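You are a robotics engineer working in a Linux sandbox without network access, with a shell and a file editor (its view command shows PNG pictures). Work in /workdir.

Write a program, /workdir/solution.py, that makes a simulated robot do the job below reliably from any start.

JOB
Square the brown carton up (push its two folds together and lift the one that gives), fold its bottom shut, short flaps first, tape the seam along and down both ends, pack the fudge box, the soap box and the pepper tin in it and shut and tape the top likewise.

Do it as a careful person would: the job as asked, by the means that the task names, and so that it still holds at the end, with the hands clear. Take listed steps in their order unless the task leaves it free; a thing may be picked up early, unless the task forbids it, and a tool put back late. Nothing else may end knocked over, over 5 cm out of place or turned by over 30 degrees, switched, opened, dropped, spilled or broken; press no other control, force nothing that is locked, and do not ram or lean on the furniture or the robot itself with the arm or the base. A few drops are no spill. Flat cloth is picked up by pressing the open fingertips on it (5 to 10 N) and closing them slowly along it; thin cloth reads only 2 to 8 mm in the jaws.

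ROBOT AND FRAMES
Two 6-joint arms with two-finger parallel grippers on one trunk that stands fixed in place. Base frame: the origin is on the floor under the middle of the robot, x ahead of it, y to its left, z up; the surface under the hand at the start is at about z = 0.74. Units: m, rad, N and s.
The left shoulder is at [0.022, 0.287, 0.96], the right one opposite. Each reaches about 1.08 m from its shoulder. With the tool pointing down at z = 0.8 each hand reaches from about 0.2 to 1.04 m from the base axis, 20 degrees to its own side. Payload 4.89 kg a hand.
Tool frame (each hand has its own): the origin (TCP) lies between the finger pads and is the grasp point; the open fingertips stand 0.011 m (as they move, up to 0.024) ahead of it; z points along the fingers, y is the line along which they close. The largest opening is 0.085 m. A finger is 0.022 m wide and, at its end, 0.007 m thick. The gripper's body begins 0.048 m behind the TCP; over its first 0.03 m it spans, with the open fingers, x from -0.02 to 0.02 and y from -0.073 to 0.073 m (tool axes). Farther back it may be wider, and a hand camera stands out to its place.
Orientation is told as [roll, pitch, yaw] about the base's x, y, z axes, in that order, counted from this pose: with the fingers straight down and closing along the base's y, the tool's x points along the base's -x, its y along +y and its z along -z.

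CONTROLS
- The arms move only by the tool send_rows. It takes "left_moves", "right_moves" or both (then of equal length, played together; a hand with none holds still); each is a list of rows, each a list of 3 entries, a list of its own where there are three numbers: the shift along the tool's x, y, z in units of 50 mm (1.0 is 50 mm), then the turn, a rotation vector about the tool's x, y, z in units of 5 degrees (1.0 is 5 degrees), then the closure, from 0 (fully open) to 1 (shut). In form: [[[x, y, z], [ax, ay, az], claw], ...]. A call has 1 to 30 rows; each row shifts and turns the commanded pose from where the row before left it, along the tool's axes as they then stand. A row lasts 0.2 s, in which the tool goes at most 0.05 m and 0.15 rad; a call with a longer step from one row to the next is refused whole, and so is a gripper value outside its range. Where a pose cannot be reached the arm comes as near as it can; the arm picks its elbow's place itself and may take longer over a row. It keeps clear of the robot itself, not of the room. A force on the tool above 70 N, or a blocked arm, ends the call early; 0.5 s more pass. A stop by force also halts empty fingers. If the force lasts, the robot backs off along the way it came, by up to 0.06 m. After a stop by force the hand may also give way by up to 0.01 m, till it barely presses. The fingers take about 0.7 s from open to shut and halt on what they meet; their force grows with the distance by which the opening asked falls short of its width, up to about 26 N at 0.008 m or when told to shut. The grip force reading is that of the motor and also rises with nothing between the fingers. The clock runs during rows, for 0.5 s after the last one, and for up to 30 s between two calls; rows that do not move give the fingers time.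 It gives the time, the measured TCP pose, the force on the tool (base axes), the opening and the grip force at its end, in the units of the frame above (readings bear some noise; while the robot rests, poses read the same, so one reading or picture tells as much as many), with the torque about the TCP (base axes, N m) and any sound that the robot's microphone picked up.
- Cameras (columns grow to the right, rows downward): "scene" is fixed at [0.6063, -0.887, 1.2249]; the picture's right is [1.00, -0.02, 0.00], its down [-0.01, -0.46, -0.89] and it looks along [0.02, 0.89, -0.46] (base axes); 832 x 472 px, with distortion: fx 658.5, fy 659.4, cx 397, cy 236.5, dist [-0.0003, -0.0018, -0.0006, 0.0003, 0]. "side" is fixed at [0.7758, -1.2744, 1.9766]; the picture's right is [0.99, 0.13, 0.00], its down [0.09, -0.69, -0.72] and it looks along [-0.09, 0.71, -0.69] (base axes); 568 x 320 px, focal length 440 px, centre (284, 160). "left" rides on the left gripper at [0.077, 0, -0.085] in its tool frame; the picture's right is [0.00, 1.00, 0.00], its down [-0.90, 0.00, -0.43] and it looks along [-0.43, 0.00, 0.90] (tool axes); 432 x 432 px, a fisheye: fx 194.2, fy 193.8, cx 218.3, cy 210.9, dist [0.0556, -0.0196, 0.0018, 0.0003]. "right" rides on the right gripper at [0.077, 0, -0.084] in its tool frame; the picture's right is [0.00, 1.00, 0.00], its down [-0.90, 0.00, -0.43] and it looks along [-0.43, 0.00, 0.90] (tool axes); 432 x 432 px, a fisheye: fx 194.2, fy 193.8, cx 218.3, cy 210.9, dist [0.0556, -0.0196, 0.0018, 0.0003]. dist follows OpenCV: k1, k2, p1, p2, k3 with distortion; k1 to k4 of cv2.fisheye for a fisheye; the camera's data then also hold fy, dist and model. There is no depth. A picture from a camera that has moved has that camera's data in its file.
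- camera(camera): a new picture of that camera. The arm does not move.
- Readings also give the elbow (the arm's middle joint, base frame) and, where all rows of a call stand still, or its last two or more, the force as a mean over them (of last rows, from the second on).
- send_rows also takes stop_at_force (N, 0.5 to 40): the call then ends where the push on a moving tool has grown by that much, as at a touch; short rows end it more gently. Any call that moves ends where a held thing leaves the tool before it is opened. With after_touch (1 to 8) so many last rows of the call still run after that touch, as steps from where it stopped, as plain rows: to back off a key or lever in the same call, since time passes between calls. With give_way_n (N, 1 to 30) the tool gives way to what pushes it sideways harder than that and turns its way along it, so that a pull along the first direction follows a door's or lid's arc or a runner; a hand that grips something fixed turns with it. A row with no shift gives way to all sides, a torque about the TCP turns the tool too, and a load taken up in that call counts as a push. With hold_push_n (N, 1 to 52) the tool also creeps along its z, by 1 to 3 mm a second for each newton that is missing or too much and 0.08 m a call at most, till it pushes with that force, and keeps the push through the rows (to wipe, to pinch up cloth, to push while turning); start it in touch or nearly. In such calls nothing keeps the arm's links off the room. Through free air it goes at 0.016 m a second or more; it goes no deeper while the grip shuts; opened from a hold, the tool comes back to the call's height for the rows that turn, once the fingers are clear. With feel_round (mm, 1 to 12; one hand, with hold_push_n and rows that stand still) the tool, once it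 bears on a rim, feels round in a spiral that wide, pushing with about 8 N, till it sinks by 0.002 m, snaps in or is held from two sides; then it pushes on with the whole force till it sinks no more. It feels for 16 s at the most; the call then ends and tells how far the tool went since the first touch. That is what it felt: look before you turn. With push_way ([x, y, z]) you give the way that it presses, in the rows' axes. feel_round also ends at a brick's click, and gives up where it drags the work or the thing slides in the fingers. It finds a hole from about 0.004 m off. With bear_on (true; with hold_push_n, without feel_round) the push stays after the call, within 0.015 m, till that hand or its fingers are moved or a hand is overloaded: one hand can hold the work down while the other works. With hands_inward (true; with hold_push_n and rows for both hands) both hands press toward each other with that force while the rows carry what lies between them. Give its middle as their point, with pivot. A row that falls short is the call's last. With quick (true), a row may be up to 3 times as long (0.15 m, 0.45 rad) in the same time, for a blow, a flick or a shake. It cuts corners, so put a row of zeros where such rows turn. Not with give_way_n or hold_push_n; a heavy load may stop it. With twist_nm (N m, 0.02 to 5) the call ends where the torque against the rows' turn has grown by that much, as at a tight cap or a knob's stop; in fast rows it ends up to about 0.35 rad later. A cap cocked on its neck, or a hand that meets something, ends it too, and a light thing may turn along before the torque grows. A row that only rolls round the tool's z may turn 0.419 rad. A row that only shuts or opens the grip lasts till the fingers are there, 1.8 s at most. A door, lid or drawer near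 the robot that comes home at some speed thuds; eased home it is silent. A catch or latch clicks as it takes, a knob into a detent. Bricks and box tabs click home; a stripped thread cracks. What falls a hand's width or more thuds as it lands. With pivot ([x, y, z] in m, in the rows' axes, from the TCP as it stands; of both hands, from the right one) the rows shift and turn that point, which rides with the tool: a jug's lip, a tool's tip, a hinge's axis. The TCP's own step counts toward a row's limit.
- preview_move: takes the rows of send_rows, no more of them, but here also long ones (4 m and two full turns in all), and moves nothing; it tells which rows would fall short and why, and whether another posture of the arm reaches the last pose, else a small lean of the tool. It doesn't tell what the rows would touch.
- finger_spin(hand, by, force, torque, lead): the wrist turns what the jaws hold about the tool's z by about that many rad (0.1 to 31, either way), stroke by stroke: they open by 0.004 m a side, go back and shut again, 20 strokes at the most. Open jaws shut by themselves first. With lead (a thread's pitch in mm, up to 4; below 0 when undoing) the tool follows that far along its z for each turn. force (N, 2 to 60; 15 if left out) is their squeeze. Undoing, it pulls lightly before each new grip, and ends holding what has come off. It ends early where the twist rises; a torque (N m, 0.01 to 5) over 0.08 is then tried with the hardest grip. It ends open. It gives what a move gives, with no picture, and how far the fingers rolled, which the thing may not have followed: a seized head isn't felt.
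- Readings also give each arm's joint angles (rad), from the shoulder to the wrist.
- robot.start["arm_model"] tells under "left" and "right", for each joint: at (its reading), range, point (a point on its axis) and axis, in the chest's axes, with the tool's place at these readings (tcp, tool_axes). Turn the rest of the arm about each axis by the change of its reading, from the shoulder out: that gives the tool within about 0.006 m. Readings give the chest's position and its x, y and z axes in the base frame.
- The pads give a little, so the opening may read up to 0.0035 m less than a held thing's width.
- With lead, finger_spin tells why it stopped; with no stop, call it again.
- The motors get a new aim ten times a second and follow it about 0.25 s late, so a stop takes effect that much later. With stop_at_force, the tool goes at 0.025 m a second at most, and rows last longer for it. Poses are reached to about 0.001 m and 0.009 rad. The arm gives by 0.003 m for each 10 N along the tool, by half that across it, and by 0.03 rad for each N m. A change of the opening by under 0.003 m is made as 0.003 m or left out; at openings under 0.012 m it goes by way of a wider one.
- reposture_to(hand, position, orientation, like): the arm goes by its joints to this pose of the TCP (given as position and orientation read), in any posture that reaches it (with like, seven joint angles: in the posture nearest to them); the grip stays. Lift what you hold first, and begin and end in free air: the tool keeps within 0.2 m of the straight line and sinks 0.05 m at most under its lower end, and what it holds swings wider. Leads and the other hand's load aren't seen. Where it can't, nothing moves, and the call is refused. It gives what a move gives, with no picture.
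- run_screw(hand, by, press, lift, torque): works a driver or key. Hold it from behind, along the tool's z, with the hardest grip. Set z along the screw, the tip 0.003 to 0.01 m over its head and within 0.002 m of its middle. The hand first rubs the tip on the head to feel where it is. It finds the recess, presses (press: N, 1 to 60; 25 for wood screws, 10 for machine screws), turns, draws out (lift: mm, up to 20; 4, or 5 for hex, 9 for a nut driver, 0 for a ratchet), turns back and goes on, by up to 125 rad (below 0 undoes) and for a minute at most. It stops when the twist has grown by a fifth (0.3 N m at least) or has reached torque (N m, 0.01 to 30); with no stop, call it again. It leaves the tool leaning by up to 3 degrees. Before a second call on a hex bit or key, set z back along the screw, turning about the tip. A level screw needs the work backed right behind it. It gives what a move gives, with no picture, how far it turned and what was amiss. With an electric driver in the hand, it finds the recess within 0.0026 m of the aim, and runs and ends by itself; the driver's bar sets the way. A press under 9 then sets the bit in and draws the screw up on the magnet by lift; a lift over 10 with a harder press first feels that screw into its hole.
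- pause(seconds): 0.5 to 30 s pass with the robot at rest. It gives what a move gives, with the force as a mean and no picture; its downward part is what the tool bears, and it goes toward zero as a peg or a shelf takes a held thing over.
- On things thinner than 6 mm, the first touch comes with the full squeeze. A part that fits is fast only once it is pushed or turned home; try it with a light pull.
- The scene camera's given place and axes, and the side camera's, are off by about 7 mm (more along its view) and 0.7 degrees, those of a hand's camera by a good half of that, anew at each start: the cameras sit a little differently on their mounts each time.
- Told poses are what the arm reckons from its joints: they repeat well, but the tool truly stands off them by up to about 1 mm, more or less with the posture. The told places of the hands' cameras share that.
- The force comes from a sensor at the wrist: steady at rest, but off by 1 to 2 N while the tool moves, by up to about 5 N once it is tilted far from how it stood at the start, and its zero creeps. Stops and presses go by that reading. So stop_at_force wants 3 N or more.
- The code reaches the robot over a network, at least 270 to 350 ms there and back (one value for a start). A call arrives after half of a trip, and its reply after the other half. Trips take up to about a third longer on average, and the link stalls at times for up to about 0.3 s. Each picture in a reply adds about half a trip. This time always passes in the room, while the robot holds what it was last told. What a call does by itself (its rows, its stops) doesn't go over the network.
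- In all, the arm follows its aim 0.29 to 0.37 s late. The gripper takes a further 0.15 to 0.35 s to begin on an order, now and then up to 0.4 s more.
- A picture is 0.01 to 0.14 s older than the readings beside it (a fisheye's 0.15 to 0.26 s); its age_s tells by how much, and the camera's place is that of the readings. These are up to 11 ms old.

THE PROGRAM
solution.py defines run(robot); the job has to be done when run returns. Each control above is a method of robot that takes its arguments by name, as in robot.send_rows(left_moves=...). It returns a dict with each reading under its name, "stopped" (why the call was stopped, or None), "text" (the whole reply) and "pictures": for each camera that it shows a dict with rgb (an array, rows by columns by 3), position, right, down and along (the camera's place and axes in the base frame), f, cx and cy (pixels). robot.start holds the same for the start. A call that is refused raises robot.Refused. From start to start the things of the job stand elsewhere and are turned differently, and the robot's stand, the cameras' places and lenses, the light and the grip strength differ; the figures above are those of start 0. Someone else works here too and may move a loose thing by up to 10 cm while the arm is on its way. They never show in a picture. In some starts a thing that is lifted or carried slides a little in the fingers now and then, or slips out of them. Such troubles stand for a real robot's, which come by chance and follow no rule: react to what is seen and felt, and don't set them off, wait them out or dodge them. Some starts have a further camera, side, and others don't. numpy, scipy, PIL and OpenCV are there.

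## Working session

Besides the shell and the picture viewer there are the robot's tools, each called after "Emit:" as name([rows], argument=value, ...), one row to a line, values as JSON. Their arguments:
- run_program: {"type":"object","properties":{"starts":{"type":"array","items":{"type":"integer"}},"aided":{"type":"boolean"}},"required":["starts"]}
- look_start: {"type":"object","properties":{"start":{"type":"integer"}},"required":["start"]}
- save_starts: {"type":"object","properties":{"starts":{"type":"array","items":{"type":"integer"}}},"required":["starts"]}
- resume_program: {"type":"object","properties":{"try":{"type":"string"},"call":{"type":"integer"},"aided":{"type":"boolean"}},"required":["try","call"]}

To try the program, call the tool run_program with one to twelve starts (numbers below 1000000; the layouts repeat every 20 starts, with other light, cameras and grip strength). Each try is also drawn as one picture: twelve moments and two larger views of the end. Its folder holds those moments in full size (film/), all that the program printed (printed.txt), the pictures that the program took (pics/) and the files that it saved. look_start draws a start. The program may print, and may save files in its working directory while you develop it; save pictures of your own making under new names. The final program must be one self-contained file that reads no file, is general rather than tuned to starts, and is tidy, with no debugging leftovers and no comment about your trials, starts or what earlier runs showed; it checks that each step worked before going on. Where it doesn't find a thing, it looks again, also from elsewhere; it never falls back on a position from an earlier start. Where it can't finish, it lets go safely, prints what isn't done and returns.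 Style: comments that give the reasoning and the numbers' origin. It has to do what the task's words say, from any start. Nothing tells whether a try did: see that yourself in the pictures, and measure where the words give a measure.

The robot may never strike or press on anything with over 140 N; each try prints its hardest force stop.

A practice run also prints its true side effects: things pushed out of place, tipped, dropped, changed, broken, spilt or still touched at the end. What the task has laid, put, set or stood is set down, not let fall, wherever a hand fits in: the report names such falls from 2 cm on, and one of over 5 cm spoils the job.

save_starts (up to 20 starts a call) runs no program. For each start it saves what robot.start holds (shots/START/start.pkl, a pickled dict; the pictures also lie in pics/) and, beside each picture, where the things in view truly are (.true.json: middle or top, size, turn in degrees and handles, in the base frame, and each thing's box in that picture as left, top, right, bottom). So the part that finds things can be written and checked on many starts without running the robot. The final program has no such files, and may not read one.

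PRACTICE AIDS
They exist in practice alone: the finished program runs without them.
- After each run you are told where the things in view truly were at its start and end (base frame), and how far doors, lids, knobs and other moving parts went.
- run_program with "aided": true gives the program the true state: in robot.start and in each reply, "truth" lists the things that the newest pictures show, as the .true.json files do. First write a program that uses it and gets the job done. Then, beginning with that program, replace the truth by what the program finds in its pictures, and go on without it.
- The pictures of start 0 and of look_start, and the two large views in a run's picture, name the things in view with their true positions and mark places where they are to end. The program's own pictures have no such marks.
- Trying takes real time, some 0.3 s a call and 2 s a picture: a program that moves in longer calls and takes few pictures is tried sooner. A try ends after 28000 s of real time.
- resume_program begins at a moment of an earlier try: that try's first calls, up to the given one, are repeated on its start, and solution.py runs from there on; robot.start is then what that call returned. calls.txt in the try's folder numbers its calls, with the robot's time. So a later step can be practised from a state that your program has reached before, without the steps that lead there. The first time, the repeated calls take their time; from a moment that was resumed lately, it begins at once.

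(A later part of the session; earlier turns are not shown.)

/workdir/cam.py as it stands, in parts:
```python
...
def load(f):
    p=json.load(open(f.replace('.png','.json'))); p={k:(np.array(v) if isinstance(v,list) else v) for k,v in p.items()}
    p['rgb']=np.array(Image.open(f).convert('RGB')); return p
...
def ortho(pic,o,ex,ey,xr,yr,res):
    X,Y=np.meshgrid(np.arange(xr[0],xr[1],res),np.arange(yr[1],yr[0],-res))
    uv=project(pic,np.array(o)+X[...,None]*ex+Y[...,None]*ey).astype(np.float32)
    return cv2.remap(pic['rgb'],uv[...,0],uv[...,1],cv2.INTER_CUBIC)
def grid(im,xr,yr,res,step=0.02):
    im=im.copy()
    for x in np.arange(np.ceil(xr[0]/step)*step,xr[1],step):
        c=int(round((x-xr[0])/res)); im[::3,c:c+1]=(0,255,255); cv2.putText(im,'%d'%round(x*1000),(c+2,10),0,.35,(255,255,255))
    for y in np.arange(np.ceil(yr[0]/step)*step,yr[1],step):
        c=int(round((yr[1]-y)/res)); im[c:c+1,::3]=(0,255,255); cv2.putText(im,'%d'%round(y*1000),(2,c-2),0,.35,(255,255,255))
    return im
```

```bash
cd /workdir && cat ex.py && cat t2.py && cat runs/012_start13/solution.py
```

```text
from bot import *
a=np.radians(-45); X=np.array([np.cos(a),np.sin(a),0]); Y=np.cross(Z,X)
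def tip(c): return np.interp(c,[0,.45,1],[.011,.0212,.024])
def centre(b):
    t={t['name']:t for t in b.r['truth']}
    return (np.array(t['brown carton left wall']['centre'])+t['brown carton right wall']['centre'])/2
def flap(C,out,half,hz,ph,lean,r=.062,dz=0):
    p=np.radians(ph); be=np.radians(lean); d=np.cos(p)*Z-np.sin(p)*out; n=np.cos(p)*out+np.sin(p)*Z
    R=tool(-Z*np.cos(be)-out*np.sin(be),out)
    e=C+out*half+Z*(hz+dz)+r*d+n*(.002+.011*abs(R[:,0]@n))
    return e-R[:,2]*.0212,R,.45
def short(C,ph,dz=0): return {h:flap(C,sg*X,.1218,.0465,ph,np.interp(ph,[0,60,110,140],[0,10,10,0]),dz=dz) for h,sg in (('left',-1),('right',1))}
def long_(C,ph,dz=0): return {h:flap(C,sg*Y,.0868,.0505,ph,np.interp(ph,[0,60,90],[0,14,16]),r=.058,dz=dz) for h,sg in (('left',1),('right',-1))}
def sw(b,f,C,a0,a1,**k):
    L=[f(C,a) for a in np.linspace(a0,a1,int(abs(a1-a0)/6)+2)[1:]]
    ok=b.play({h:[l[h] for l in L] for h in L[0]},**k); st(b,a1); return ok
Rt=tool(np.array([1,0,-1.]),np.array([1,0,1.])); pt=np.array([-.052,-.017,0.002]); roll=np.array([.141,-.049,0])
def gp(r,th):
    # roller middle at r; th: nose turned from straight down toward +X
    t=np.radians(th); w=-Y; u=np.cos(t)*-Z+np.sin(t)*X; G=np.c_[u,np.cross(w,u),w]
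    return r+G@(pt-roll),G@Rt
def rs(b,C,tag=''):
    T=np.array([X,Y,Z]); p,R=b.pose('right'); G=R@Rt.T; r=p+G@(roll-pt); pc,Rc=b.cmd['right']; rc=pc+Rc@Rt.T@(roll-pt)
    t={t['name']:t for t in b.r['truth']}; c=t.get('brown carton',{})
    ang=[round(v['now']) for k,v in t.items() if 'flap' in k and k.split()[2] in('front','back')]
    print(tag,'%.0f'%b.r['clock'],'rc',(T@(rc-C)*1e3).round(0),'r',(T@(r-C)*1e3).round(0),'FR',(T@b.F('right')+[0,0,5.7]).round(1),'FL',(T@b.F('left')).round(1),c.get('centre'),c.get('yaw'),c.get('tilt'),ang)
from bot import *
from kin2 import ik,balls,gap,LIM,fk
Rt=tool(np.array([1,0,-1.]),np.array([1,0,1.])); pt=np.array([-.052,-.017,0.002]); roll=np.array([.141,-.049,0])
GUN=np.array([[u,-.017,0,.018] for u in (-.14,-.11,-.08,-.04)]+[[.038+.03*np.cos(a),.006+.03*np.sin(a),0,.03] for a in range(6)]+[[.1,-.035,0,.03],[.135,-.045,0,.028]])
def gp(r,th,X):
    Y=np.cross(Z,X); t=np.radians(th); w=-Y; u=np.cos(t)*-Z+np.sin(t)*X; G=np.c_[u,np.cross(w,u),w]
    return r+G@(pt-roll),G@Rt
def gunballs(p,R): return np.c_[p+(GUN[:,:3]-pt)@(R@Rt.T).T,GUN[:,3]]
def room(B,tb):
    a,s0,t0=tb; X=np.array([np.cos(a),np.sin(a),0]); Y=np.cross(Z,X)
    P=np.c_[B[:,:3]@X-s0,B[:,:3]@Y-t0,B[:,2]]
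    def box(lo,hi): return (np.linalg.norm(np.maximum(np.maximum(np.array(lo)-P,P-hi),0),axis=1)-B[:,3]).min()
    return dict(shelf=box([0,.40,1.36],[2,.7,1.46]),leaf=min(box([.2,.34,0],[.75,.7,.85]),box([.2,.39,0],[.75,.7,1.01])),tab=box([0,0,0],[.25,.7,.80]),bag=box([0,.4,0],[.2,.7,.87]))
def hold2(C,X,x=0,lean=10):
    Y=np.cross(Z,X); l=np.radians(lean); R=tool(-Z*np.cos(l)-Y*np.sin(l),Y); return C+x*X+.068*Y+.0525*Z-.012*R[:,2],R
def ok(q): return -1 if q is None else min((q-LIM[0]).min(),(LIM[1]-q).min(),q[2]-.2)
if __name__=='__main__':
    tb=(np.radians(-45),.068,.262)
    for hd,C in ((-45,[.6645,-.0355]),(-30,[.6645,-.0355]),(-15,[.6645,-.0355]),(0,[.6645,-.0355]),(-45,[.72,-.1]),(-30,[.72,-.1]),(-15,[.72,-.1]),(-30,[.6,.02]),(-15,[.6,.02])):
      for cz in (.876,.7935):
        X=np.array([np.cos(np.radians(hd)),np.sin(np.radians(hd)),0]); Cc=np.r_[C,cz]
        ql=ik('left',*hold2(Cc,X)); 
        if ql is None: print(hd,C,'left no'); continue
        BL=balls('left',ql); o=[]
        for x,z,th in ((.15,0,-10),(0,.065,0),(-.06,.065,31),(-.09,.065,44),(-.137,.055,43),(-.137,0,43)):
            P=gp(Cc+x*X+z*Z,th,X); q=ik('right',*P)
            if q is None: o.append('  --  '); continue
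            o.append('%.2f/%3.0f/%3.0f'%(ok(q),1e3*gap(BL,balls('right',q)),1e3*gap(BL,gunballs(*P))))
        print(hd,C,cz,'L%.2f'%ok(ql),'sh%.0f'%(1e3*room(BL,tb)['shelf']),*o)
import sys; sys.path.insert(0,'/workdir')
from bot import *
def run(robot):
    b=Bot(robot)
    c=np.array([0.633,-0.018,0.74]); a=np.radians(-45); X=np.array([np.cos(a),np.sin(a),0]); Y=np.cross(Z,X)
    RR=b.cmd['right'][1]; p0=b.cmd['right'][0]; pl,RL=b.cmd['left']
    b.pic('scene')
    b.shift('right',-.026*X,step=.003); st(b,'pre')
    F0=p0-.011*X; F0[2]=.74+.0125; P=F0-.17*X; P[2]=.7435
    def arc(al):
        pre=np.interp(al,[3,6,15,30,45,70,85,100,120],[.026,.024,.012,.004,.002,.003,.005,.005,.002])
        lam=np.radians(np.interp(al,[20,80,135],[0,45,55])); a=np.radians(al)
        rad=np.cos(a)*X+np.sin(a)*Z; n=np.cos(lam)*X+np.sin(lam)*Z
        F=P+(.17-pre)*rad+n*np.interp(al,[3,45],[0,.0035])
        Q=ex(-Y*lam)
        return F+Q@(p0-F0),Q@RR
    def sweep(a0,a1):
        b.play({'right':[arc(al) for al in np.linspace(a0,a1,int(abs(a1-a0)/3)+2)[1:]]}); st(b,a1)
    sweep(3,12); sweep(12,30); sweep(30,45)
    e=pl-.011*X-.0212*Z
    def lean(d): Q=ex(-Y*np.radians(d)); return e+Q@(pl-e)+.022*(1-np.cos(np.radians(d)))*X-.003*Z,Q@RL
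    b.go(left=lean(14),step=.01); st(b,'lean')
    sweep(45,60); sweep(60,75); sweep(75,88)
    b.pic('scene')
    b.shift('left',-.015*X+.02*Z,step=.005); st(b,'left off')
    b.go(left=[(b.cmd['left'][0]-.05*X+.15*Z,b.cmd['left'][1]),(b.cmd['left'][0]-.22*X+.25*Z,RL)])
    sweep(88,120); sweep(120,137); b.rest(20); st(b); sweep(137,110); sweep(110,95)
    b.shift('right',.03*(X+Z),step=.004); st(b,'free')
    b.go(right=[(b.cmd['right'][0]+.08*X+.08*Z,b.cmd['right'][1]),(c+.22*X+.3*Z,RR)])
    t={t['name']:t for t in b.r['truth']}
    C=np.array(t['brown carton']['centre']); C[2]=.74+.0885
    flip(b,C,X,np.array([.66,-.04,.74+.136]))
    b.pic('scene'); b.pic('side'); st(b,'flipped')
    t={t['name']:t for t in b.r['truth']}
    C=(np.array(t['brown carton left wall']['centre'])+t['brown carton right wall']['centre'])/2
    def fl(ph,r=.062,dz=0):
        o={}; p=np.radians(ph)
        for h,sg in (('left',-1),('right',1)):
            e=C+sg*X*(.1218-r*np.sin(p)+.002*np.cos(p))+Z*(.0465+r*np.cos(p)+.002*np.sin(p))
            o[h]=(e+sg*X*.011*np.clip((90-ph)/10,-1,1)+(.0212+dz)*Z,tool(-Z,sg*X),.45)
        return o
    def sw(a0,a1):
        L=[fl(a) for a in np.linspace(a0,a1,int(abs(a1-a0)/6)+2)[1:]]
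        b.play({h:[l[h] for l in L] for h in L[0]}); st(b,a1)
    b.go(**fl(-25,dz=.08)); b.go(**fl(-25),step=.02)
    sw(-25,45); sw(45,90); b.pic('side'); sw(90,60); sw(60,10); sw(10,100); sw(100,115); sw(115,130);b.pic('side')
def flip(b,C,X,C1,ph0=-70):
    Y=np.cross(Z,X); be=np.radians(22)
    def P(C,ph,out,back=0):
        o={}
        for h,sg in (('left',-1),('right',1)):
            pp=np.radians(ph+(25 if h=='left' else 0)); up=np.cos(pp)*Z+np.sin(pp)*Y
            z=-(np.cos(be)*up+np.sin(be)*sg*X); R=tool(z,sg*X)
            o[h]=(C+sg*X*(.1235+out)-R@[-.011,0,.011]+back*Z,R,0)
        return o
    b.go(**P(C,-20,.04,.2)); b.go(**P(C,ph0,.04,.12)); b.go(**P(C,ph0,.03),step=.02); st(b,'beside')
    b.go(**P(C,ph0,-.005),step=.004); st(b,'squeezed')
    H=C.copy(); H[2]=.74+.18; b.go(**P(H,ph0,-.005),step=.01); st(b,'lifted')
    H=C1.copy(); H[2]=.74+.18; b.go(**P(H,ph0+90,-.005),turn=.07); st(b,'turned'); b.pic('scene')
    b.go(**P(C1+.01*Z,ph0+90,-.005),step=.01)
    b.go(**P(C1-.01*Z,ph0+90,-.005),step=.003,stop_at_force=4); st(b,'down'); b.show()
    b.go(**{h:(b.cmd[h][0]+sg*.03*X,b.cmd[h][1]) for h,sg in (('left',-1),('right',1))},step=.005); st(b,'released')
    b.go(**P(C1,0,.04,.17))
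```

```bash
cd /workdir && for r in 013 014 015 016 017 018 019; do echo "== $r"; cat runs/${r}_start13/solution.py; done; cat mont.py; ls shots/0 shots/0/pics; cat shots/0/pics/*left*.json
```

```text
== 013
import sys; sys.path.insert(0,'/workdir')
from bot import *
def run(robot):
    b=Bot(robot)
    a=np.radians(-45); X=np.array([np.cos(a),np.sin(a),0]); Y=np.cross(Z,X)
    b.pic('side')
    b.rest(12); st(b,'held')
    t={t['name']:t for t in b.r['truth']}
    C=(np.array(t['brown carton left wall']['centre'])+t['brown carton right wall']['centre'])/2
    print(C)
    b.go(**{h:(b.cmd[h][0]+.06*Z,b.cmd[h][1]) for h in b.cmd},step=.008); st(b,'up')
    b.go(**{h:(b.cmd[h][0]+.14*Z,b.cmd[h][1]) for h in b.cmd}); st(b,'up')
    def fl(ph,r=.06,dz=0,out=0):
        o={}; p=np.radians(ph); be=np.radians(25)
        for h,sg in (('left',1),('right',-1)):
            e=C+sg*Y*(.0868-r*np.sin(p)+.002*np.cos(p)+out)+Z*(.0505+r*np.cos(p)+.002*np.sin(p)+dz)
            R=tool(-Z*np.cos(be)-sg*Y*np.sin(be),sg*Y)
            # the tip's inner edge leads, its outer (lower) edge takes over near 65 deg
            k=np.clip((ph-65)/10,-1,1)
            o[h]=(e-R@[.011*k,0,.0212]-0*Z,R,.45)
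        return o
    def sw(a0,a1):
        L=[fl(a) for a in np.linspace(a0,a1,int(abs(a1-a0)/5)+2)[1:]]
        b.play({h:[l[h] for l in L] for h in L[0]}); st(b,a1)
    b.go(left=(C+.25*Z-.15*X+.15*Y,fl(0)['left'][1]),right=(C+.25*Z+.05*X-.15*Y,fl(0)['right'][1]))
    b.go(**fl(-15,dz=.08)); b.go(**fl(-15),step=.02); print(b.q('left'),b.q('right'))
    b.pic('side')
    sw(-15,45); sw(45,80); sw(80,90); b.pic('side'); b.pic('scene'); b.rest(12); st(b,'held'); sw(90,60); sw(60,30)
    b.go(**fl(30,dz=.1,out=.05))
    st(b,'free'); b.pic('scene')
    R=tool(-Z,-X)
    b.go(right=(C+.25*Z+.25*X-.15*Y,tool(-Z,Y)),left=(C+.2*Z-.04*X,R,0))
    b.pic('left'); st(b,'over')
    b.go(left=(C+(.0525+.011+.02)*Z-.04*X,R,0),step=.01); st(b,'20')
    for k in range(6):
        b.shift('left',-.004*Z,step=.002); st(b,k); b.show('',['left'])
    b.pic('scene'); b.pic('left')
== 014
import sys; sys.path.insert(0,'/workdir')
from bot import *
def run(robot):
    b=Bot(robot)
    a=np.radians(-45); X=np.array([np.cos(a),np.sin(a),0]); Y=np.cross(Z,X)
    b.pic('side'); b.rest()
    t={t['name']:t for t in b.r['truth']}
    C=(np.array(t['brown carton left wall']['centre'])+t['brown carton right wall']['centre'])/2
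    def fl(ph,r=.062,dz=0):
        o={}; p=np.radians(ph)
        for h,sg in (('left',-1),('right',1)):
            e=C+sg*X*(.1218-r*np.sin(p)+.002*np.cos(p))+Z*(.0465+r*np.cos(p)+.002*np.sin(p))
            o[h]=(e+sg*X*.011*np.clip((90-ph)/10,-1,1)+(.0212+dz)*Z,tool(-Z,sg*X),.45)
        return o
    def sw(a0,a1):
        L=[fl(a) for a in np.linspace(a0,a1,int(abs(a1-a0)/6)+2)[1:]]
        b.play({h:[l[h] for l in L] for h in L[0]}); st(b,a1)
    def test():
        c=dict(b.cmd)
        b.go(**{h:(fl(100)[h][0]+.04*Z,c[h][1]) for h in c},step=.015); st(b,'up')
        b.go(**fl(100),step=.02)
    b.rest(27); test()
    sw(100,130); b.rest(30); test()
    sw(100,130); sw(130,136); sw(136,142)
    if abs(b.F('left')).max()<12: sw(142,150)
    if abs(b.F('left')).max()<12: sw(150,158)
    test()
== 015
import sys; sys.path.insert(0,'/workdir')
from ex import *
def run(robot):
    b=Bot(robot)
    b.pic('side'); b.rest(); C=centre(b)
    b.go(**short(C,130),step=.005); sw(b,short,C,130,152); b.rest(8); sw(b,short,C,152,100); b.go(**short(C,70,dz=.01),step=.015); st(b,'rest')
    b.go(**short(C,60,dz=.12))
    L=long_(C,-15,dz=.06)
    b.go(left=[(C+.21*Z-.08*X+.06*Y,tool(-Z,Y-X)),L['left']],right=[(C+.21*Z+.08*X-.06*Y,tool(-Z,X-Y)),L['right']])
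    b.go(**long_(C,-15),step=.02)
    if not sw(b,long_,C,-15,45,stop_at_force=15): return
    if not sw(b,long_,C,45,88,stop_at_force=15): return
    sw(b,long_,C,88,92); b.pic('side'); b.rest(8); sw(b,long_,C,92,40)
    b.go(**long_(C,20,dz=.07)); st(b,'free')
    R=tool(-Z*np.cos(.17)+X*np.sin(.17),-X)
    g=np.array([0.936,-0.301,0.769]); G=np.c_[Y,-X,Z]
    b.go(right=[(C+.2*Z+.25*X-.12*Y,tool(-Z,X)),(g+G@pt+.15*Z,G@Rt,.4)],left=(C+.16*Z-.02*X,R,0))
    b.pic('left'); st(b,'over')
    b.go(left=(C+(.0525+.011+.012)*Z-.02*X,R,0),step=.01); st(b,'12')
    for k in range(5):
        b.shift('left',-.003*Z,step=.002); st(b,k)
        if b.F('left')[2]>14: break
    b.show('',['left'])
    b.go(right=(g+G@pt,G@Rt),step=.015); b.rest()
    b.grip(right=1); b.rest(); b.show('grip',['right'])
    b.shift('right',.05*Z,step=.01); b.shift('right',.18*Z,step=.03)
    b.go(right=gp(C+.18*X+.03*Z,-10),turn=.08); b.rest(1); b.show('down'); print(b.q('right'))
    b.pic('right'); b.pic('left'); b.pic('scene'); b.pic('side')
== 016
import sys; sys.path.insert(0,'/workdir')
from ex import *
def run(robot):
    b=Bot(robot); b.claw['left']=0
    b.cmd['left']=(b.cmd['left'][0]-.005*Z,b.cmd['left'][1])
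    b.pic('side'); b.rest(); C=centre(b); print(C)
    g=np.array([0.936,-0.301,0.769]); G=np.c_[Y,-X,Z]
    b.shift('left',-.004*Z,step=.002); st(b)
    b.shift('right',.05*Z+.05*X)
    travel(b,right=(g+G@pt+.2*Z,G@Rt,.4))
    b.go(right=(g+G@pt,G@Rt),step=.02); b.rest()
    b.grip(right=1); b.rest(); b.show('grip',['right'])
    b.shift('right',.05*Z,step=.01); b.shift('right',.18*Z,step=.03)
    travel(b,right=gp(C+.19*X+.03*Z,-10),turn=.08); b.rest(1); b.show('down'); print(b.q('right'))
    b.go(right=gp(C+.15*X+.0*Z,-10),step=.01); b.rest(1); b.show('near')
    b.pic('right'); b.pic('left'); b.pic('scene'); b.pic('side')
== 017
import sys; sys.path.insert(0,'/workdir')
from ex import *
def run(robot):
    b=Bot(robot); b.claw['left']=0
    b.cmd['left']=(b.cmd['left'][0]-.0054*Z,b.cmd['left'][1])
    b.pic('side'); b.rest(); C=centre(b); rs(b,C)
    b.shift('left',-.002*Z,step=.002); rs(b,C)
    x=.14
    while x>.118:
        b.go(right=gp(C+x*X,-10),step=.003); rs(b,C,'press')
        if b.F('right')@X>6.5: break
        x-=.003
    b.pic('right')
    pre=.1355-x
    for z in (.012,.024,.036,.047):
        b.go(right=gp(C+x*X+z*Z,-10),step=.003); rs(b,C,'up')
    b.pic('right')
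    for a in (20,40,60,75,90):
        t=np.radians(a); pr=np.interp(a,[0,90],[pre,.004])
        b.go(right=gp(C+np.interp(a,[0,90],[.1235,.12])*X+np.interp(a,[0,90],[.047,.0525])*Z+(.012-pr)*(np.cos(t)*X+np.sin(t)*Z),-10),step=.002); rs(b,C,'corner')
    b.pic('right')
    for k in range(4):
        b.shift('right',-.015*X,step=.004); rs(b,C,'top')
    b.pic('right'); b.pic('side'); b.pic('scene')
== 018
import sys; sys.path.insert(0,'/workdir')
from ex import *
import ex as E
def run(robot):
    b=Bot(robot); b.claw['left']=0
    C=np.array([0.6645,-0.0355,0.876])
    b.cmd['left']=(b.cmd['left'][0]-.006*Z,b.cmd['left'][1])
    b.cmd['right']=gp(C+.122*X+.047*Z,-10)
    b.pic('side'); b.rest(); rs(b,C)
    def to(x,z,th=-10,step=.003,tag=''): b.go(right=gp(C+x*X+z*Z,th),step=step,turn=.04); rs(b,C,tag)
    for x,z in ((.122,.054),(.120,.059),(.117,.062),(.113,.063),(.107,.063)): to(x,z,tag='corner')
    z=.063
    def reg(f=8):
        nonlocal z
        z+=np.clip((b.F('right')[2]+5.7-f)*.0004,-.002,.002)
    for x in (.10,.09,.075,.06): reg(); to(x,z,step=.004,tag='top')
    b.pic('right')
    b.shift('left',.03*Z,step=.006); rs(b,C,'left up'); b.pic('left')
    R=tool(-Z*np.cos(.17)-Y*np.sin(.17),Y); p=C+.0*X+.068*Y+(.0525+.013)*Z
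    b.go(left=[(b.cmd['left'][0]+.05*Y-.02*X,tool(-Z,Y-X)),(p+.02*Z,R)]); b.go(left=(p,R),step=.005); rs(b,C,'left')
    for k in range(6):
        if b.F('left')[2]>18: break
        b.shift('left',-.002*Z); rs(b,C,'left')
    for x,th in ((.03,-5),(0,5),(-.03,18),(-.06,31),(-.09,44),(-.11,55)): reg(); to(x,z,th,step=.005,tag='top')
    b.pic('right'); b.pic('side'); b.pic('scene')
== 019
import sys; sys.path.insert(0,'/workdir')
from ex import *
import ex as E
def run(robot):
    b=Bot(robot); b.claw['left']=0
    C=np.array([0.6645,-0.0355,0.876])
    b.cmd['right']=gp(C+.06*X+.062*Z,-10)
    b.pic('side'); b.rest(); rs(b,C)
    def to(x,z,th=-10,step=.003,tag=''): b.go(right=gp(C+x*X+z*Z,th),step=step,turn=.04); rs(b,C,tag)
    z=.062
    def reg(f=8):
        nonlocal z
        z+=np.clip((b.F('right')[2]+5.7-f)*.0005,-.002,.002)
    d=unit(Y-X); l=np.radians(33); R=tool(-Z*np.cos(l)-d*np.sin(l),d); p=C+.0*X+.064*Y+(.0525+.003)*Z-R@[.011,0,.022]
    b.go(left=[(b.cmd['left'][0]+.03*Y+.01*Z,R,.55),(p+.01*Z,R)]); b.go(left=(p,R),step=.005); rs(b,C,'left')
    for k in range(9):
        if b.F('left')[2]>18: break
        b.shift('left',-.0025*Z)
    rs(b,C,'left')
    for x,th in ((.02,-10),(-.02,-5),(-.06,5),(-.09,22),(-.11,42)): reg(); to(x,z,th,step=.006,tag='top')
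    b.pic('right')
    for x,z in ((-.122,z),(-.128,.055),(-.129,.048),(-.129,.04)): to(x,z,42,tag='corner')
    x=-.129
    for z in (.03,.02,.01,.0):
        x+=np.clip((b.F('right')@X+6.5)*.001,-.003,.003); to(x,z,42,step=.004,tag='wall')
    b.pic('right'); b.pic('scene')
    for th in (36,30,24,18,12):
        to(x,0,th,tag='cut%d'%th)
        if abs(b.F('right')@X)>10: x-=.004
    b.pic('right'); b.pic('scene')
import sys
from PIL import Image, ImageDraw
def mont(files,out,cols,size=None,crop=None):
    ims=[Image.open(f).convert('RGB') for f in files]
    if crop: ims=[i.crop(crop) for i in ims]
    if size: ims=[i.resize((size,int(size*i.height/i.width)),Image.LANCZOS) for i in ims]
    w=max(i.width for i in ims);h=max(i.height for i in ims)
    W=Image.new('RGB',(w*cols,h*((len(ims)+cols-1)//cols)))
    for k,i in enumerate(ims):
        ImageDraw.Draw(i).text((3,3),'/'.join(files[k].split('/')[-3::2]),fill=(255,255,0))
        W.paste(i,(k%cols*w,k//cols*h))
    W.save(out)
if __name__=='__main__':
    # mont.py cols size [crop] files
    a=sys.argv[1:]; cols=int(a[0]); size=int(a[1]); a=a[2:]; crop=None
    if ',' in a[0]: crop=tuple(map(int,a[0].split(','))); a=a[1:]
    mont(a,'v/a.png',cols,size,crop)
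shots/0:
pics
start.pkl

shots/0/pics:
000_left.json
000_left.png
000_left.true.json
000_right.json
000_right.png
000_right.true.json
000_scene.json
000_scene.png
000_scene.true.json
000_side.json
000_side.png
000_side.true.json
{"position": [0.4654, 0.1416, 1.0972], "right": [0.001, 1.0, 0.0011], "down": [0.903, -0.0014, 0.4296], "along": [0.4296, 0.0006, -0.903], "f": 194.2, "cx": 218.3, "cy": 210.9, "fy": 193.8, "dist": [0.0556, -0.0196, 0.0018, 0.0003], "model": "fisheye", "age_s": 0.202}{"time_s": 0.0, "things": [{"name": "brown carton", "centre": [0.611, -0.115, 0.742], "size": [0.24, 0.101, 0.004], "yaw": -37.0, "tilt": 0, "foot_top_z": [0.74, 0.743], "box": [96, 133, 145, 231]}, {"name": "fudge box", "centre": [0.351, -0.02, 0.767], "size": [0.12, 0.055, 0.036], "yaw": -36.0, "tilt": 0, "foot_top_z": [0.749, 0.785], "box": [82, 15, 162, 107]}, {"name": "brown carton inside", "top": [0.585, -0.151, 0.828], "size": [0.228, 0.158], "yaw": -37.0}, {"name": "soap box", "centre": [0.415, 0.07, 0.766], "size": [0.085, 0.054, 0.034], "yaw": -36.0, "tilt": 0, "foot_top_z": [0.749, 0.783], "box": [140, 55, 203, 123]}, {"name": "pepper tin", "centre": [0.479, 0.16, 0.768], "size": [0.055, 0.055, 0.039], "yaw": -36.0, "tilt": 0, "foot_top_z": [0.749, 0.788], "box": [212, 109, 250, 146]}, {"name": "open gear bag", "centre": [0.619, 0.315, 0.794], "corners": [[0.523, 0.332, 0.84], [0.636, 0.219, 0.74], [0.714, 0.297, 0.74], [0.601, 0.41, 0.74]], "top_z": 0.865, "box": [256, 152, 377, 270]}, {"name": "narrow board", "centre": [0.415, 0.07, 0.744], "size": [0.16, 0.33, 0.009], "yaw": -36.0, "tilt": 0, "foot_top_z": [0.74, 0.749], "box": [70, 9, 286, 185]}, {"name": "brown carton back bottom flap", "centre": [0.69, -0.292, 0.752], "handles": [[0.701, -0.344, 0.752]], "moves": "turns",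 "axis": [0.8, -0.6, 0.0], "pivot": [0.716, -0.258, 0.752], "now": 0.0, "shut_open": [90.0, 0.0], "box": [38, 185, 77, 267]}, {"name": "brown carton left top flap", "centre": [0.637, -0.022, 0.749], "handles": [[0.658, 0.005, 0.749]], "moves": "turns", "axis": [-0.8, 0.6, -0.03], "pivot": [0.611, -0.057, 0.749], "now": 0.0, "shut_open": [90.0, 0.0], "box": [109, 166, 177, 244]}, {"name": "brown carton right bottom flap", "centre": [0.721, -0.31, 0.745], "handles": [[0.678, -0.322, 0.744]], "moves": "turns", "axis": [-0.8, 0.6, -0.03], "pivot": [0.747, -0.276, 0.745], "now": -0.0, "shut_open": [90.0, 0.0]}, {"name": "brown carton front bottom flap", "centre": [0.555, -0.19, 0.742], "handles": [[0.503, -0.194, 0.742]], "moves": "turns", "axis": [-0.8, 0.6, 0.0], "pivot": [0.581, -0.156, 0.742], "now": 0.0, "shut_open": [90.0, 0.0], "box": [49, 113, 105, 206]}, {"name": "brown carton front top flap", "centre": [0.668, -0.04, 0.742], "handles": [[0.689, -0.013, 0.742]], "moves": "turns", "axis": [0.8, -0.6, 0.0], "pivot": [0.642, -0.075, 0.742], "now": 0.0, "shut_open": [90.0, 0.0], "box": [110, 167, 178, 245]}, {"name": "brown carton left bottom flap", "centre": [0.529, -0.166, 0.749], "handles": [[0.53, -0.21, 0.75]], "moves": "turns", "axis": [0.8, -0.6, 0.03], "pivot": [0.555, -0.131, 0.749], "now": 0.0, "shut_open": [90.0, 0.0], "box": [49, 114, 104, 206]}, {"name": "brown carton left wall", "centre": [0.583, -0.094, 0.749], "moves": "turns", "axis": [-0.6, -0.8, 0.0], "pivot": [0.651, -0.145, 0.75], "now": 2.0, "shut_open": [90.0, 0.0], "box": [75, 135, 143, 230]}, {"name": "brown carton back wall", "centre": [0.747, -0.218, 0.752], "moves": "turns", "axis": [-0.6, -0.8, 0.0], "pivot": [0.843, -0.29, 0.75], "now": 178.0, "shut_open": [90.0, 0.0], "box": [57, 204, 113,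 287]}, {"name": "brown carton right wall", "centre": [0.775, -0.239, 0.745], "moves": "turns", "axis": [-0.6, -0.8, 0.0], "pivot": [0.707, -0.187, 0.743], "now": 2.0, "shut_open": [90.0, 0.0]}]}
```

```bash
cd /workdir && python mont.py 4 432 $(for k in 0 1 2 3 4 5; do echo shots/$k/pics/000_left.png shots/$k/pics/000_right.png; done) && cp v/a.png v/b.png && python - <<'E'
import pickle,json,glob,numpy as np
for k in range(20):
    S=pickle.load(open(f'shots/{k}/start.pkl','rb'))
    T={}
    for f in glob.glob(f'shots/{k}/pics/*.true.json'):
        for t in json.load(open(f))['things']: T[t['name']]=t
    g=lambda n:(T[n].get('centre',[0,0])[:2],T[n].get('yaw')) if n in T else None
    print(k,list(S['pictures']),'cart',g('brown carton'),'board',g('narrow board'),'gun',[g(n) for n in T if 'gun' in n or 'tape' in n][:1],'L',S['left_position'],'R',S['right_position'])
print([n for n in T if 'carton' not in n])
E
```

```text
0 ['scene', 'right', 'left', 'side'] cart ([0.611, -0.115], -37.0) board ([0.415, 0.07], -36.0) gun [] L [0.5428, 0.1417, 1.0128] R [0.5909, -0.3379, 1.0511]
1 ['scene', 'right', 'left', 'side'] cart ([0.656, -0.165], -54.0) board ([0.474, 0.1], -38.0) gun [] L [0.5695, 0.166, 1.0226] R [0.638, -0.4076, 1.0396]
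2 ['scene', 'right', 'left', 'side'] cart ([0.637, -0.063], -46.0) board ([0.445, 0.196], -44.0) gun [([0.928, -0.293], 42.0)] L [0.5248, 0.1966, 1.0646] R [0.6997, -0.3177, 0.9819]
3 ['scene', 'right', 'left', 'side'] cart ([0.646, -0.095], -49.0) board ([0.5, 0.124], 133.0) gun [] L [0.572, 0.253, 1.0686] R [0.5546, -0.2824, 1.0559]
4 ['scene', 'right', 'left', 'side'] cart ([0.644, -0.081], -17.0) board ([0.468, 0.097], -36.0) gun [] L [0.5357, 0.1641, 0.9961] R [0.6172, -0.2465, 1.054]
5 ['scene', 'right', 'left', 'side'] cart ([0.634, -0.143], -44.0) board ([0.509, 0.051], -45.0) gun [] L [0.6425, 0.1508, 1.0607] R [0.6328, -0.3375, 1.0675]
6 ['scene', 'right', 'left', 'side'] cart ([0.436, -0.131], -72.0) board ([0.55, 0.163], -88.0) gun [([0.555, -0.462], -3.0)] L [0.6259, 0.2197, 1.0063] R [0.6143, -0.3773, 1.0229]
7 ['scene', 'right', 'left', 'side'] cart ([0.633, -0.088], -45.0) board ([0.474, 0.153], 144.0) gun [] L [0.6609, 0.257, 1.0805] R [0.5288, -0.2761, 1.0787]
8 ['scene', 'right', 'left', 'side'] cart ([0.622, -0.053], -50.0) board ([0.442, 0.233], 134.0) gun [] L [0.6794, 0.3261, 1.0135] R [0.5531, -0.2164, 1.083]
9 ['scene', 'right', 'left', 'side'] cart ([0.586, -0.091], -25.0) board ([0.428, 0.142], -46.0) gun [] L [0.5514, 0.2578, 0.9985] R [0.6257, -0.2968, 1.0863]
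10 ['scene', 'right', 'left', 'side'] cart ([0.598, 0.018], -45.0) board ([0.428, 0.216], -45.0) gun [] L [0.6351, 0.3611, 1.0106] R [0.5522, -0.0971, 1.048]
11 ['scene', 'right', 'left', 'side'] cart ([0.612, -0.04], -41.0) board ([0.437, 0.125], -52.0) gun [([0.854, -0.293], 33.0)] L [0.4964, 0.2607, 1.082] R [0.6761, -0.282, 1.0212]
12 ['scene', 'right', 'left', 'side'] cart ([0.624, -0.042], -55.0) board None gun [] L [0.7045, 0.3678, 1.006] R [0.5155, -0.2207, 1.0068]
13 ['scene', 'right', 'left', 'side'] cart ([0.633, -0.018], -45.0) board ([0.463, 0.18], -45.0) gun [([0.936, -0.301], 45.0)] L [0.5207, 0.3151, 1.0261] R [0.6969, -0.2365, 0.9807]
14 ['scene', 'right', 'left', 'side'] cart ([0.598, -0.119], -33.0) board ([0.449, 0.111], -43.0) gun [] L [0.6005, 0.1697, 1.0289] R [0.6513, -0.3168, 1.0396]
15 ['scene', 'right', 'left', 'side'] cart ([0.702, -0.094], -36.0) board ([0.5, 0.063], -49.0) gun [] L [0.5434, 0.1393, 1.0649] R [0.6444, -0.2572, 1.0691]
16 ['scene', 'right', 'left', 'side'] cart ([0.66, -0.06], -77.0) board ([0.453, 0.088], 131.0) gun [] L [0.5091, 0.2336, 1.0789] R [0.609, -0.3015, 0.9913]
17 ['scene', 'right', 'left', 'side'] cart ([0.647, -0.104], -39.0) board ([0.476, 0.095], -41.0) gun [] L [0.6414, 0.2302, 1.0748] R [0.5861, -0.3222, 1.0475]
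18 ['scene', 'right', 'left', 'side'] cart ([0.611, 0.03], -34.0) board ([0.433, 0.21], -43.0) gun [] L [0.5894, 0.391, 1.0572] R [0.5477, -0.1199, 1.041]
19 ['scene', 'right', 'left', 'side'] cart None board ([0.49, 0.081], -63.0) gun [] L [0.5477, 0.1182, 1.0875] R [0.4965, -0.3904, 1.0108]
['fudge box', 'soap box', 'pepper tin', 'open gear bag', 'narrow board']
```

View /workdir/v/b.png

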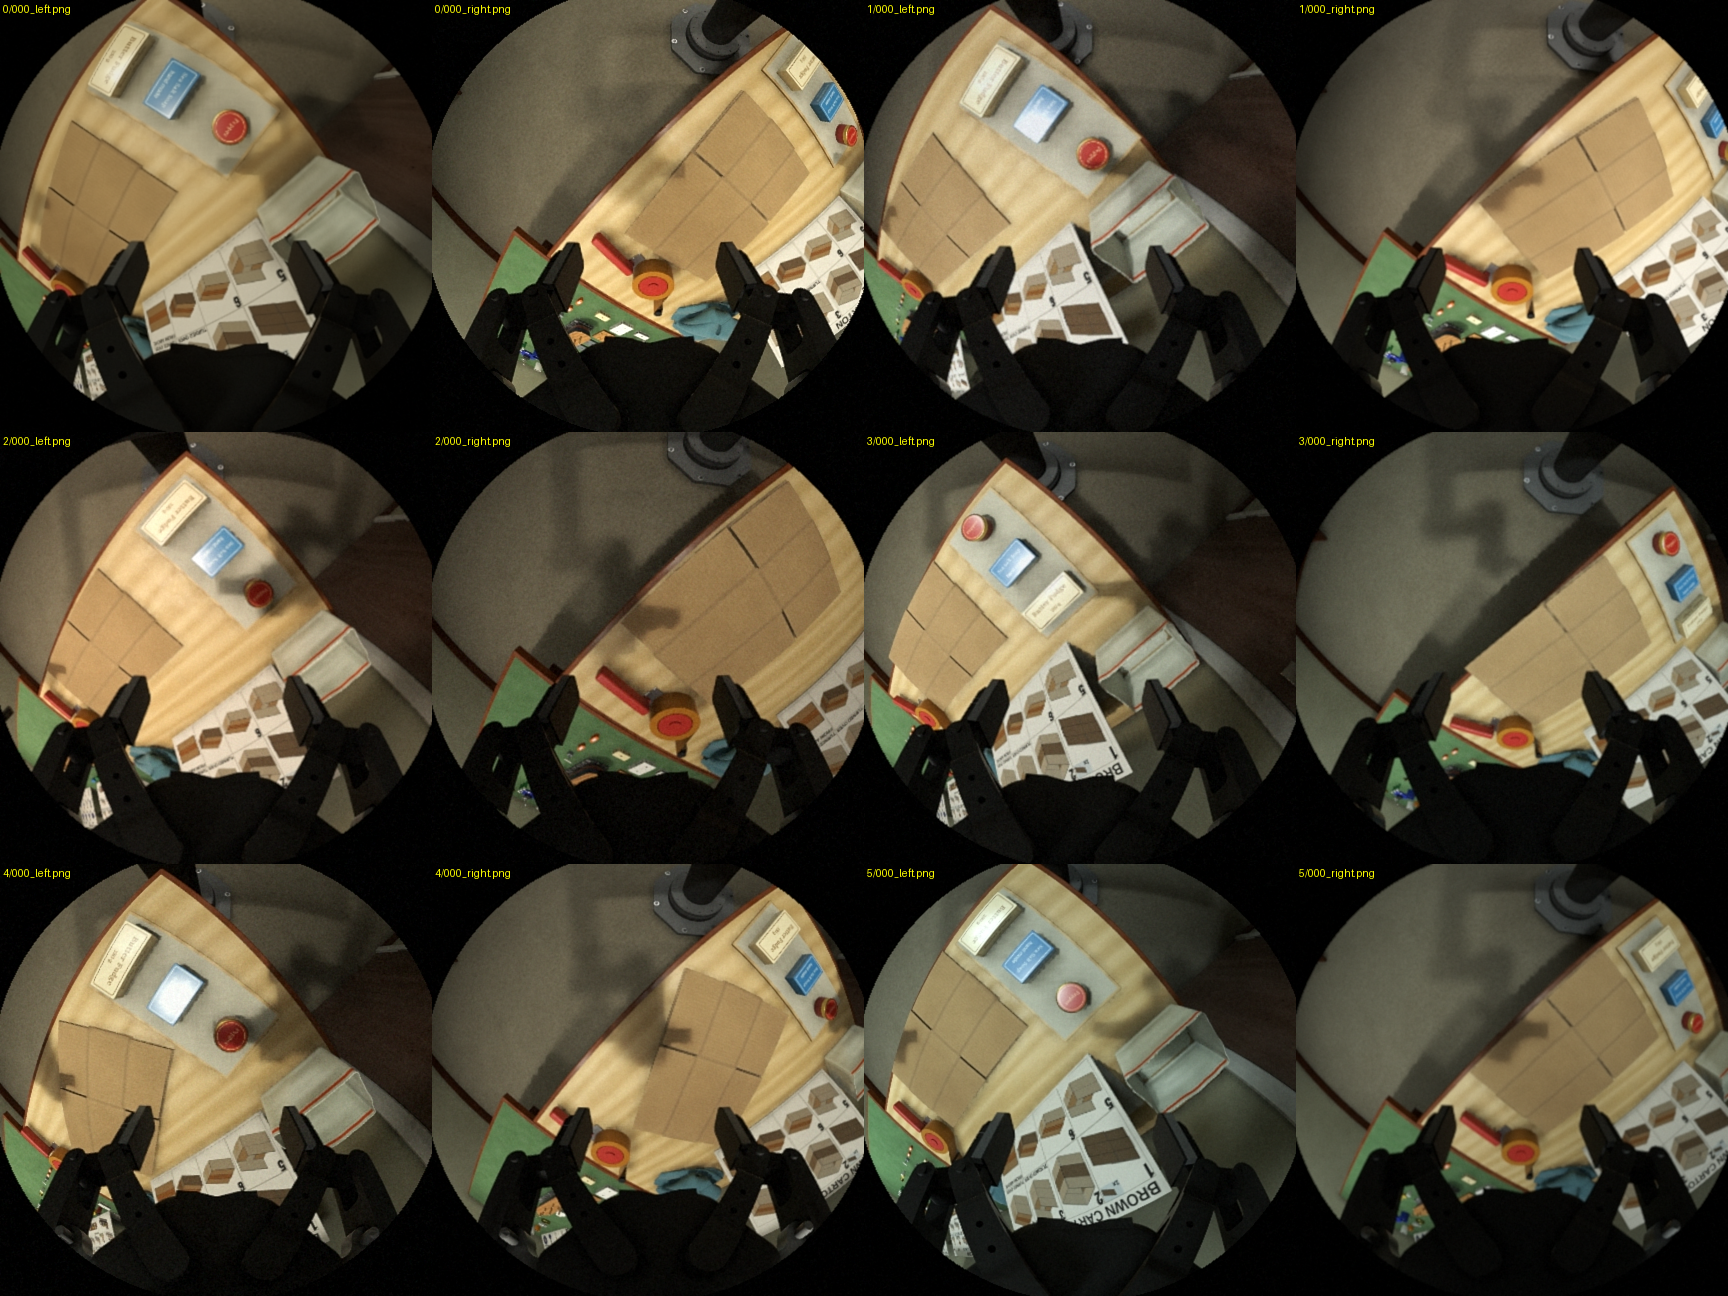

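```bash
cd /workdir
ls runs/01[0-9]_start13/pics/*_{left,right}.png | grep -v '/000_' ; python - <<'E'
import json,glob
print(sorted({tuple(t['foot_top_z']) for f in glob.glob('/workdir/shots/*/pics/*.true.json') for t in json.load(open(f))['things'] if t['name']=='narrow board'}))
E
```

```text
runs/015_start13/pics/103_left.png
runs/015_start13/pics/122_right.png
runs/015_start13/pics/123_left.png
runs/016_start13/pics/133_right.png
runs/016_start13/pics/134_left.png
runs/017_start13/pics/145_right.png
runs/017_start13/pics/151_right.png
runs/017_start13/pics/157_right.png
runs/017_start13/pics/163_right.png
runs/018_start13/pics/164_right.png
runs/018_start13/pics/166_left.png
runs/018_start13/pics/183_right.png
runs/019_start13/pics/168_left.png
runs/019_start13/pics/186_right.png
runs/019_start13/pics/196_right.png
runs/019_start13/pics/203_right.png
[(0.74, 0.749)]
```

```bash
cd /workdir && python - <<'E'
from cam import *
import pickle
a=np.radians(-45); X=np.array([np.cos(a),np.sin(a),0]); Y=np.cross([0,0,1],X)
ims=[]
for k in (13,16,19):
    S=pickle.load(open(f'shots/{k}/start.pkl','rb')); row=[]
    for c in ('left','right'):
        p={k:(np.array(v) if isinstance(v,list) else v) for k,v in S['pictures'][c].items()}
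        o=ortho(p,[0,0,.74],X,Y,(0,1.1),(.08,.82),.0014); row.append(grid(o,(0,1.1),(.08,.82),.0014,.2))
    ims.append(np.hstack(row))
Image.fromarray(np.vstack(ims)).save('v/a.png'); print(S['pictures']['left'].keys())
E
```

```text
dict_keys(['position', 'right', 'down', 'along', 'f', 'cx', 'cy', 'fy', 'dist', 'model', 'age_s', 'rgb'])
```

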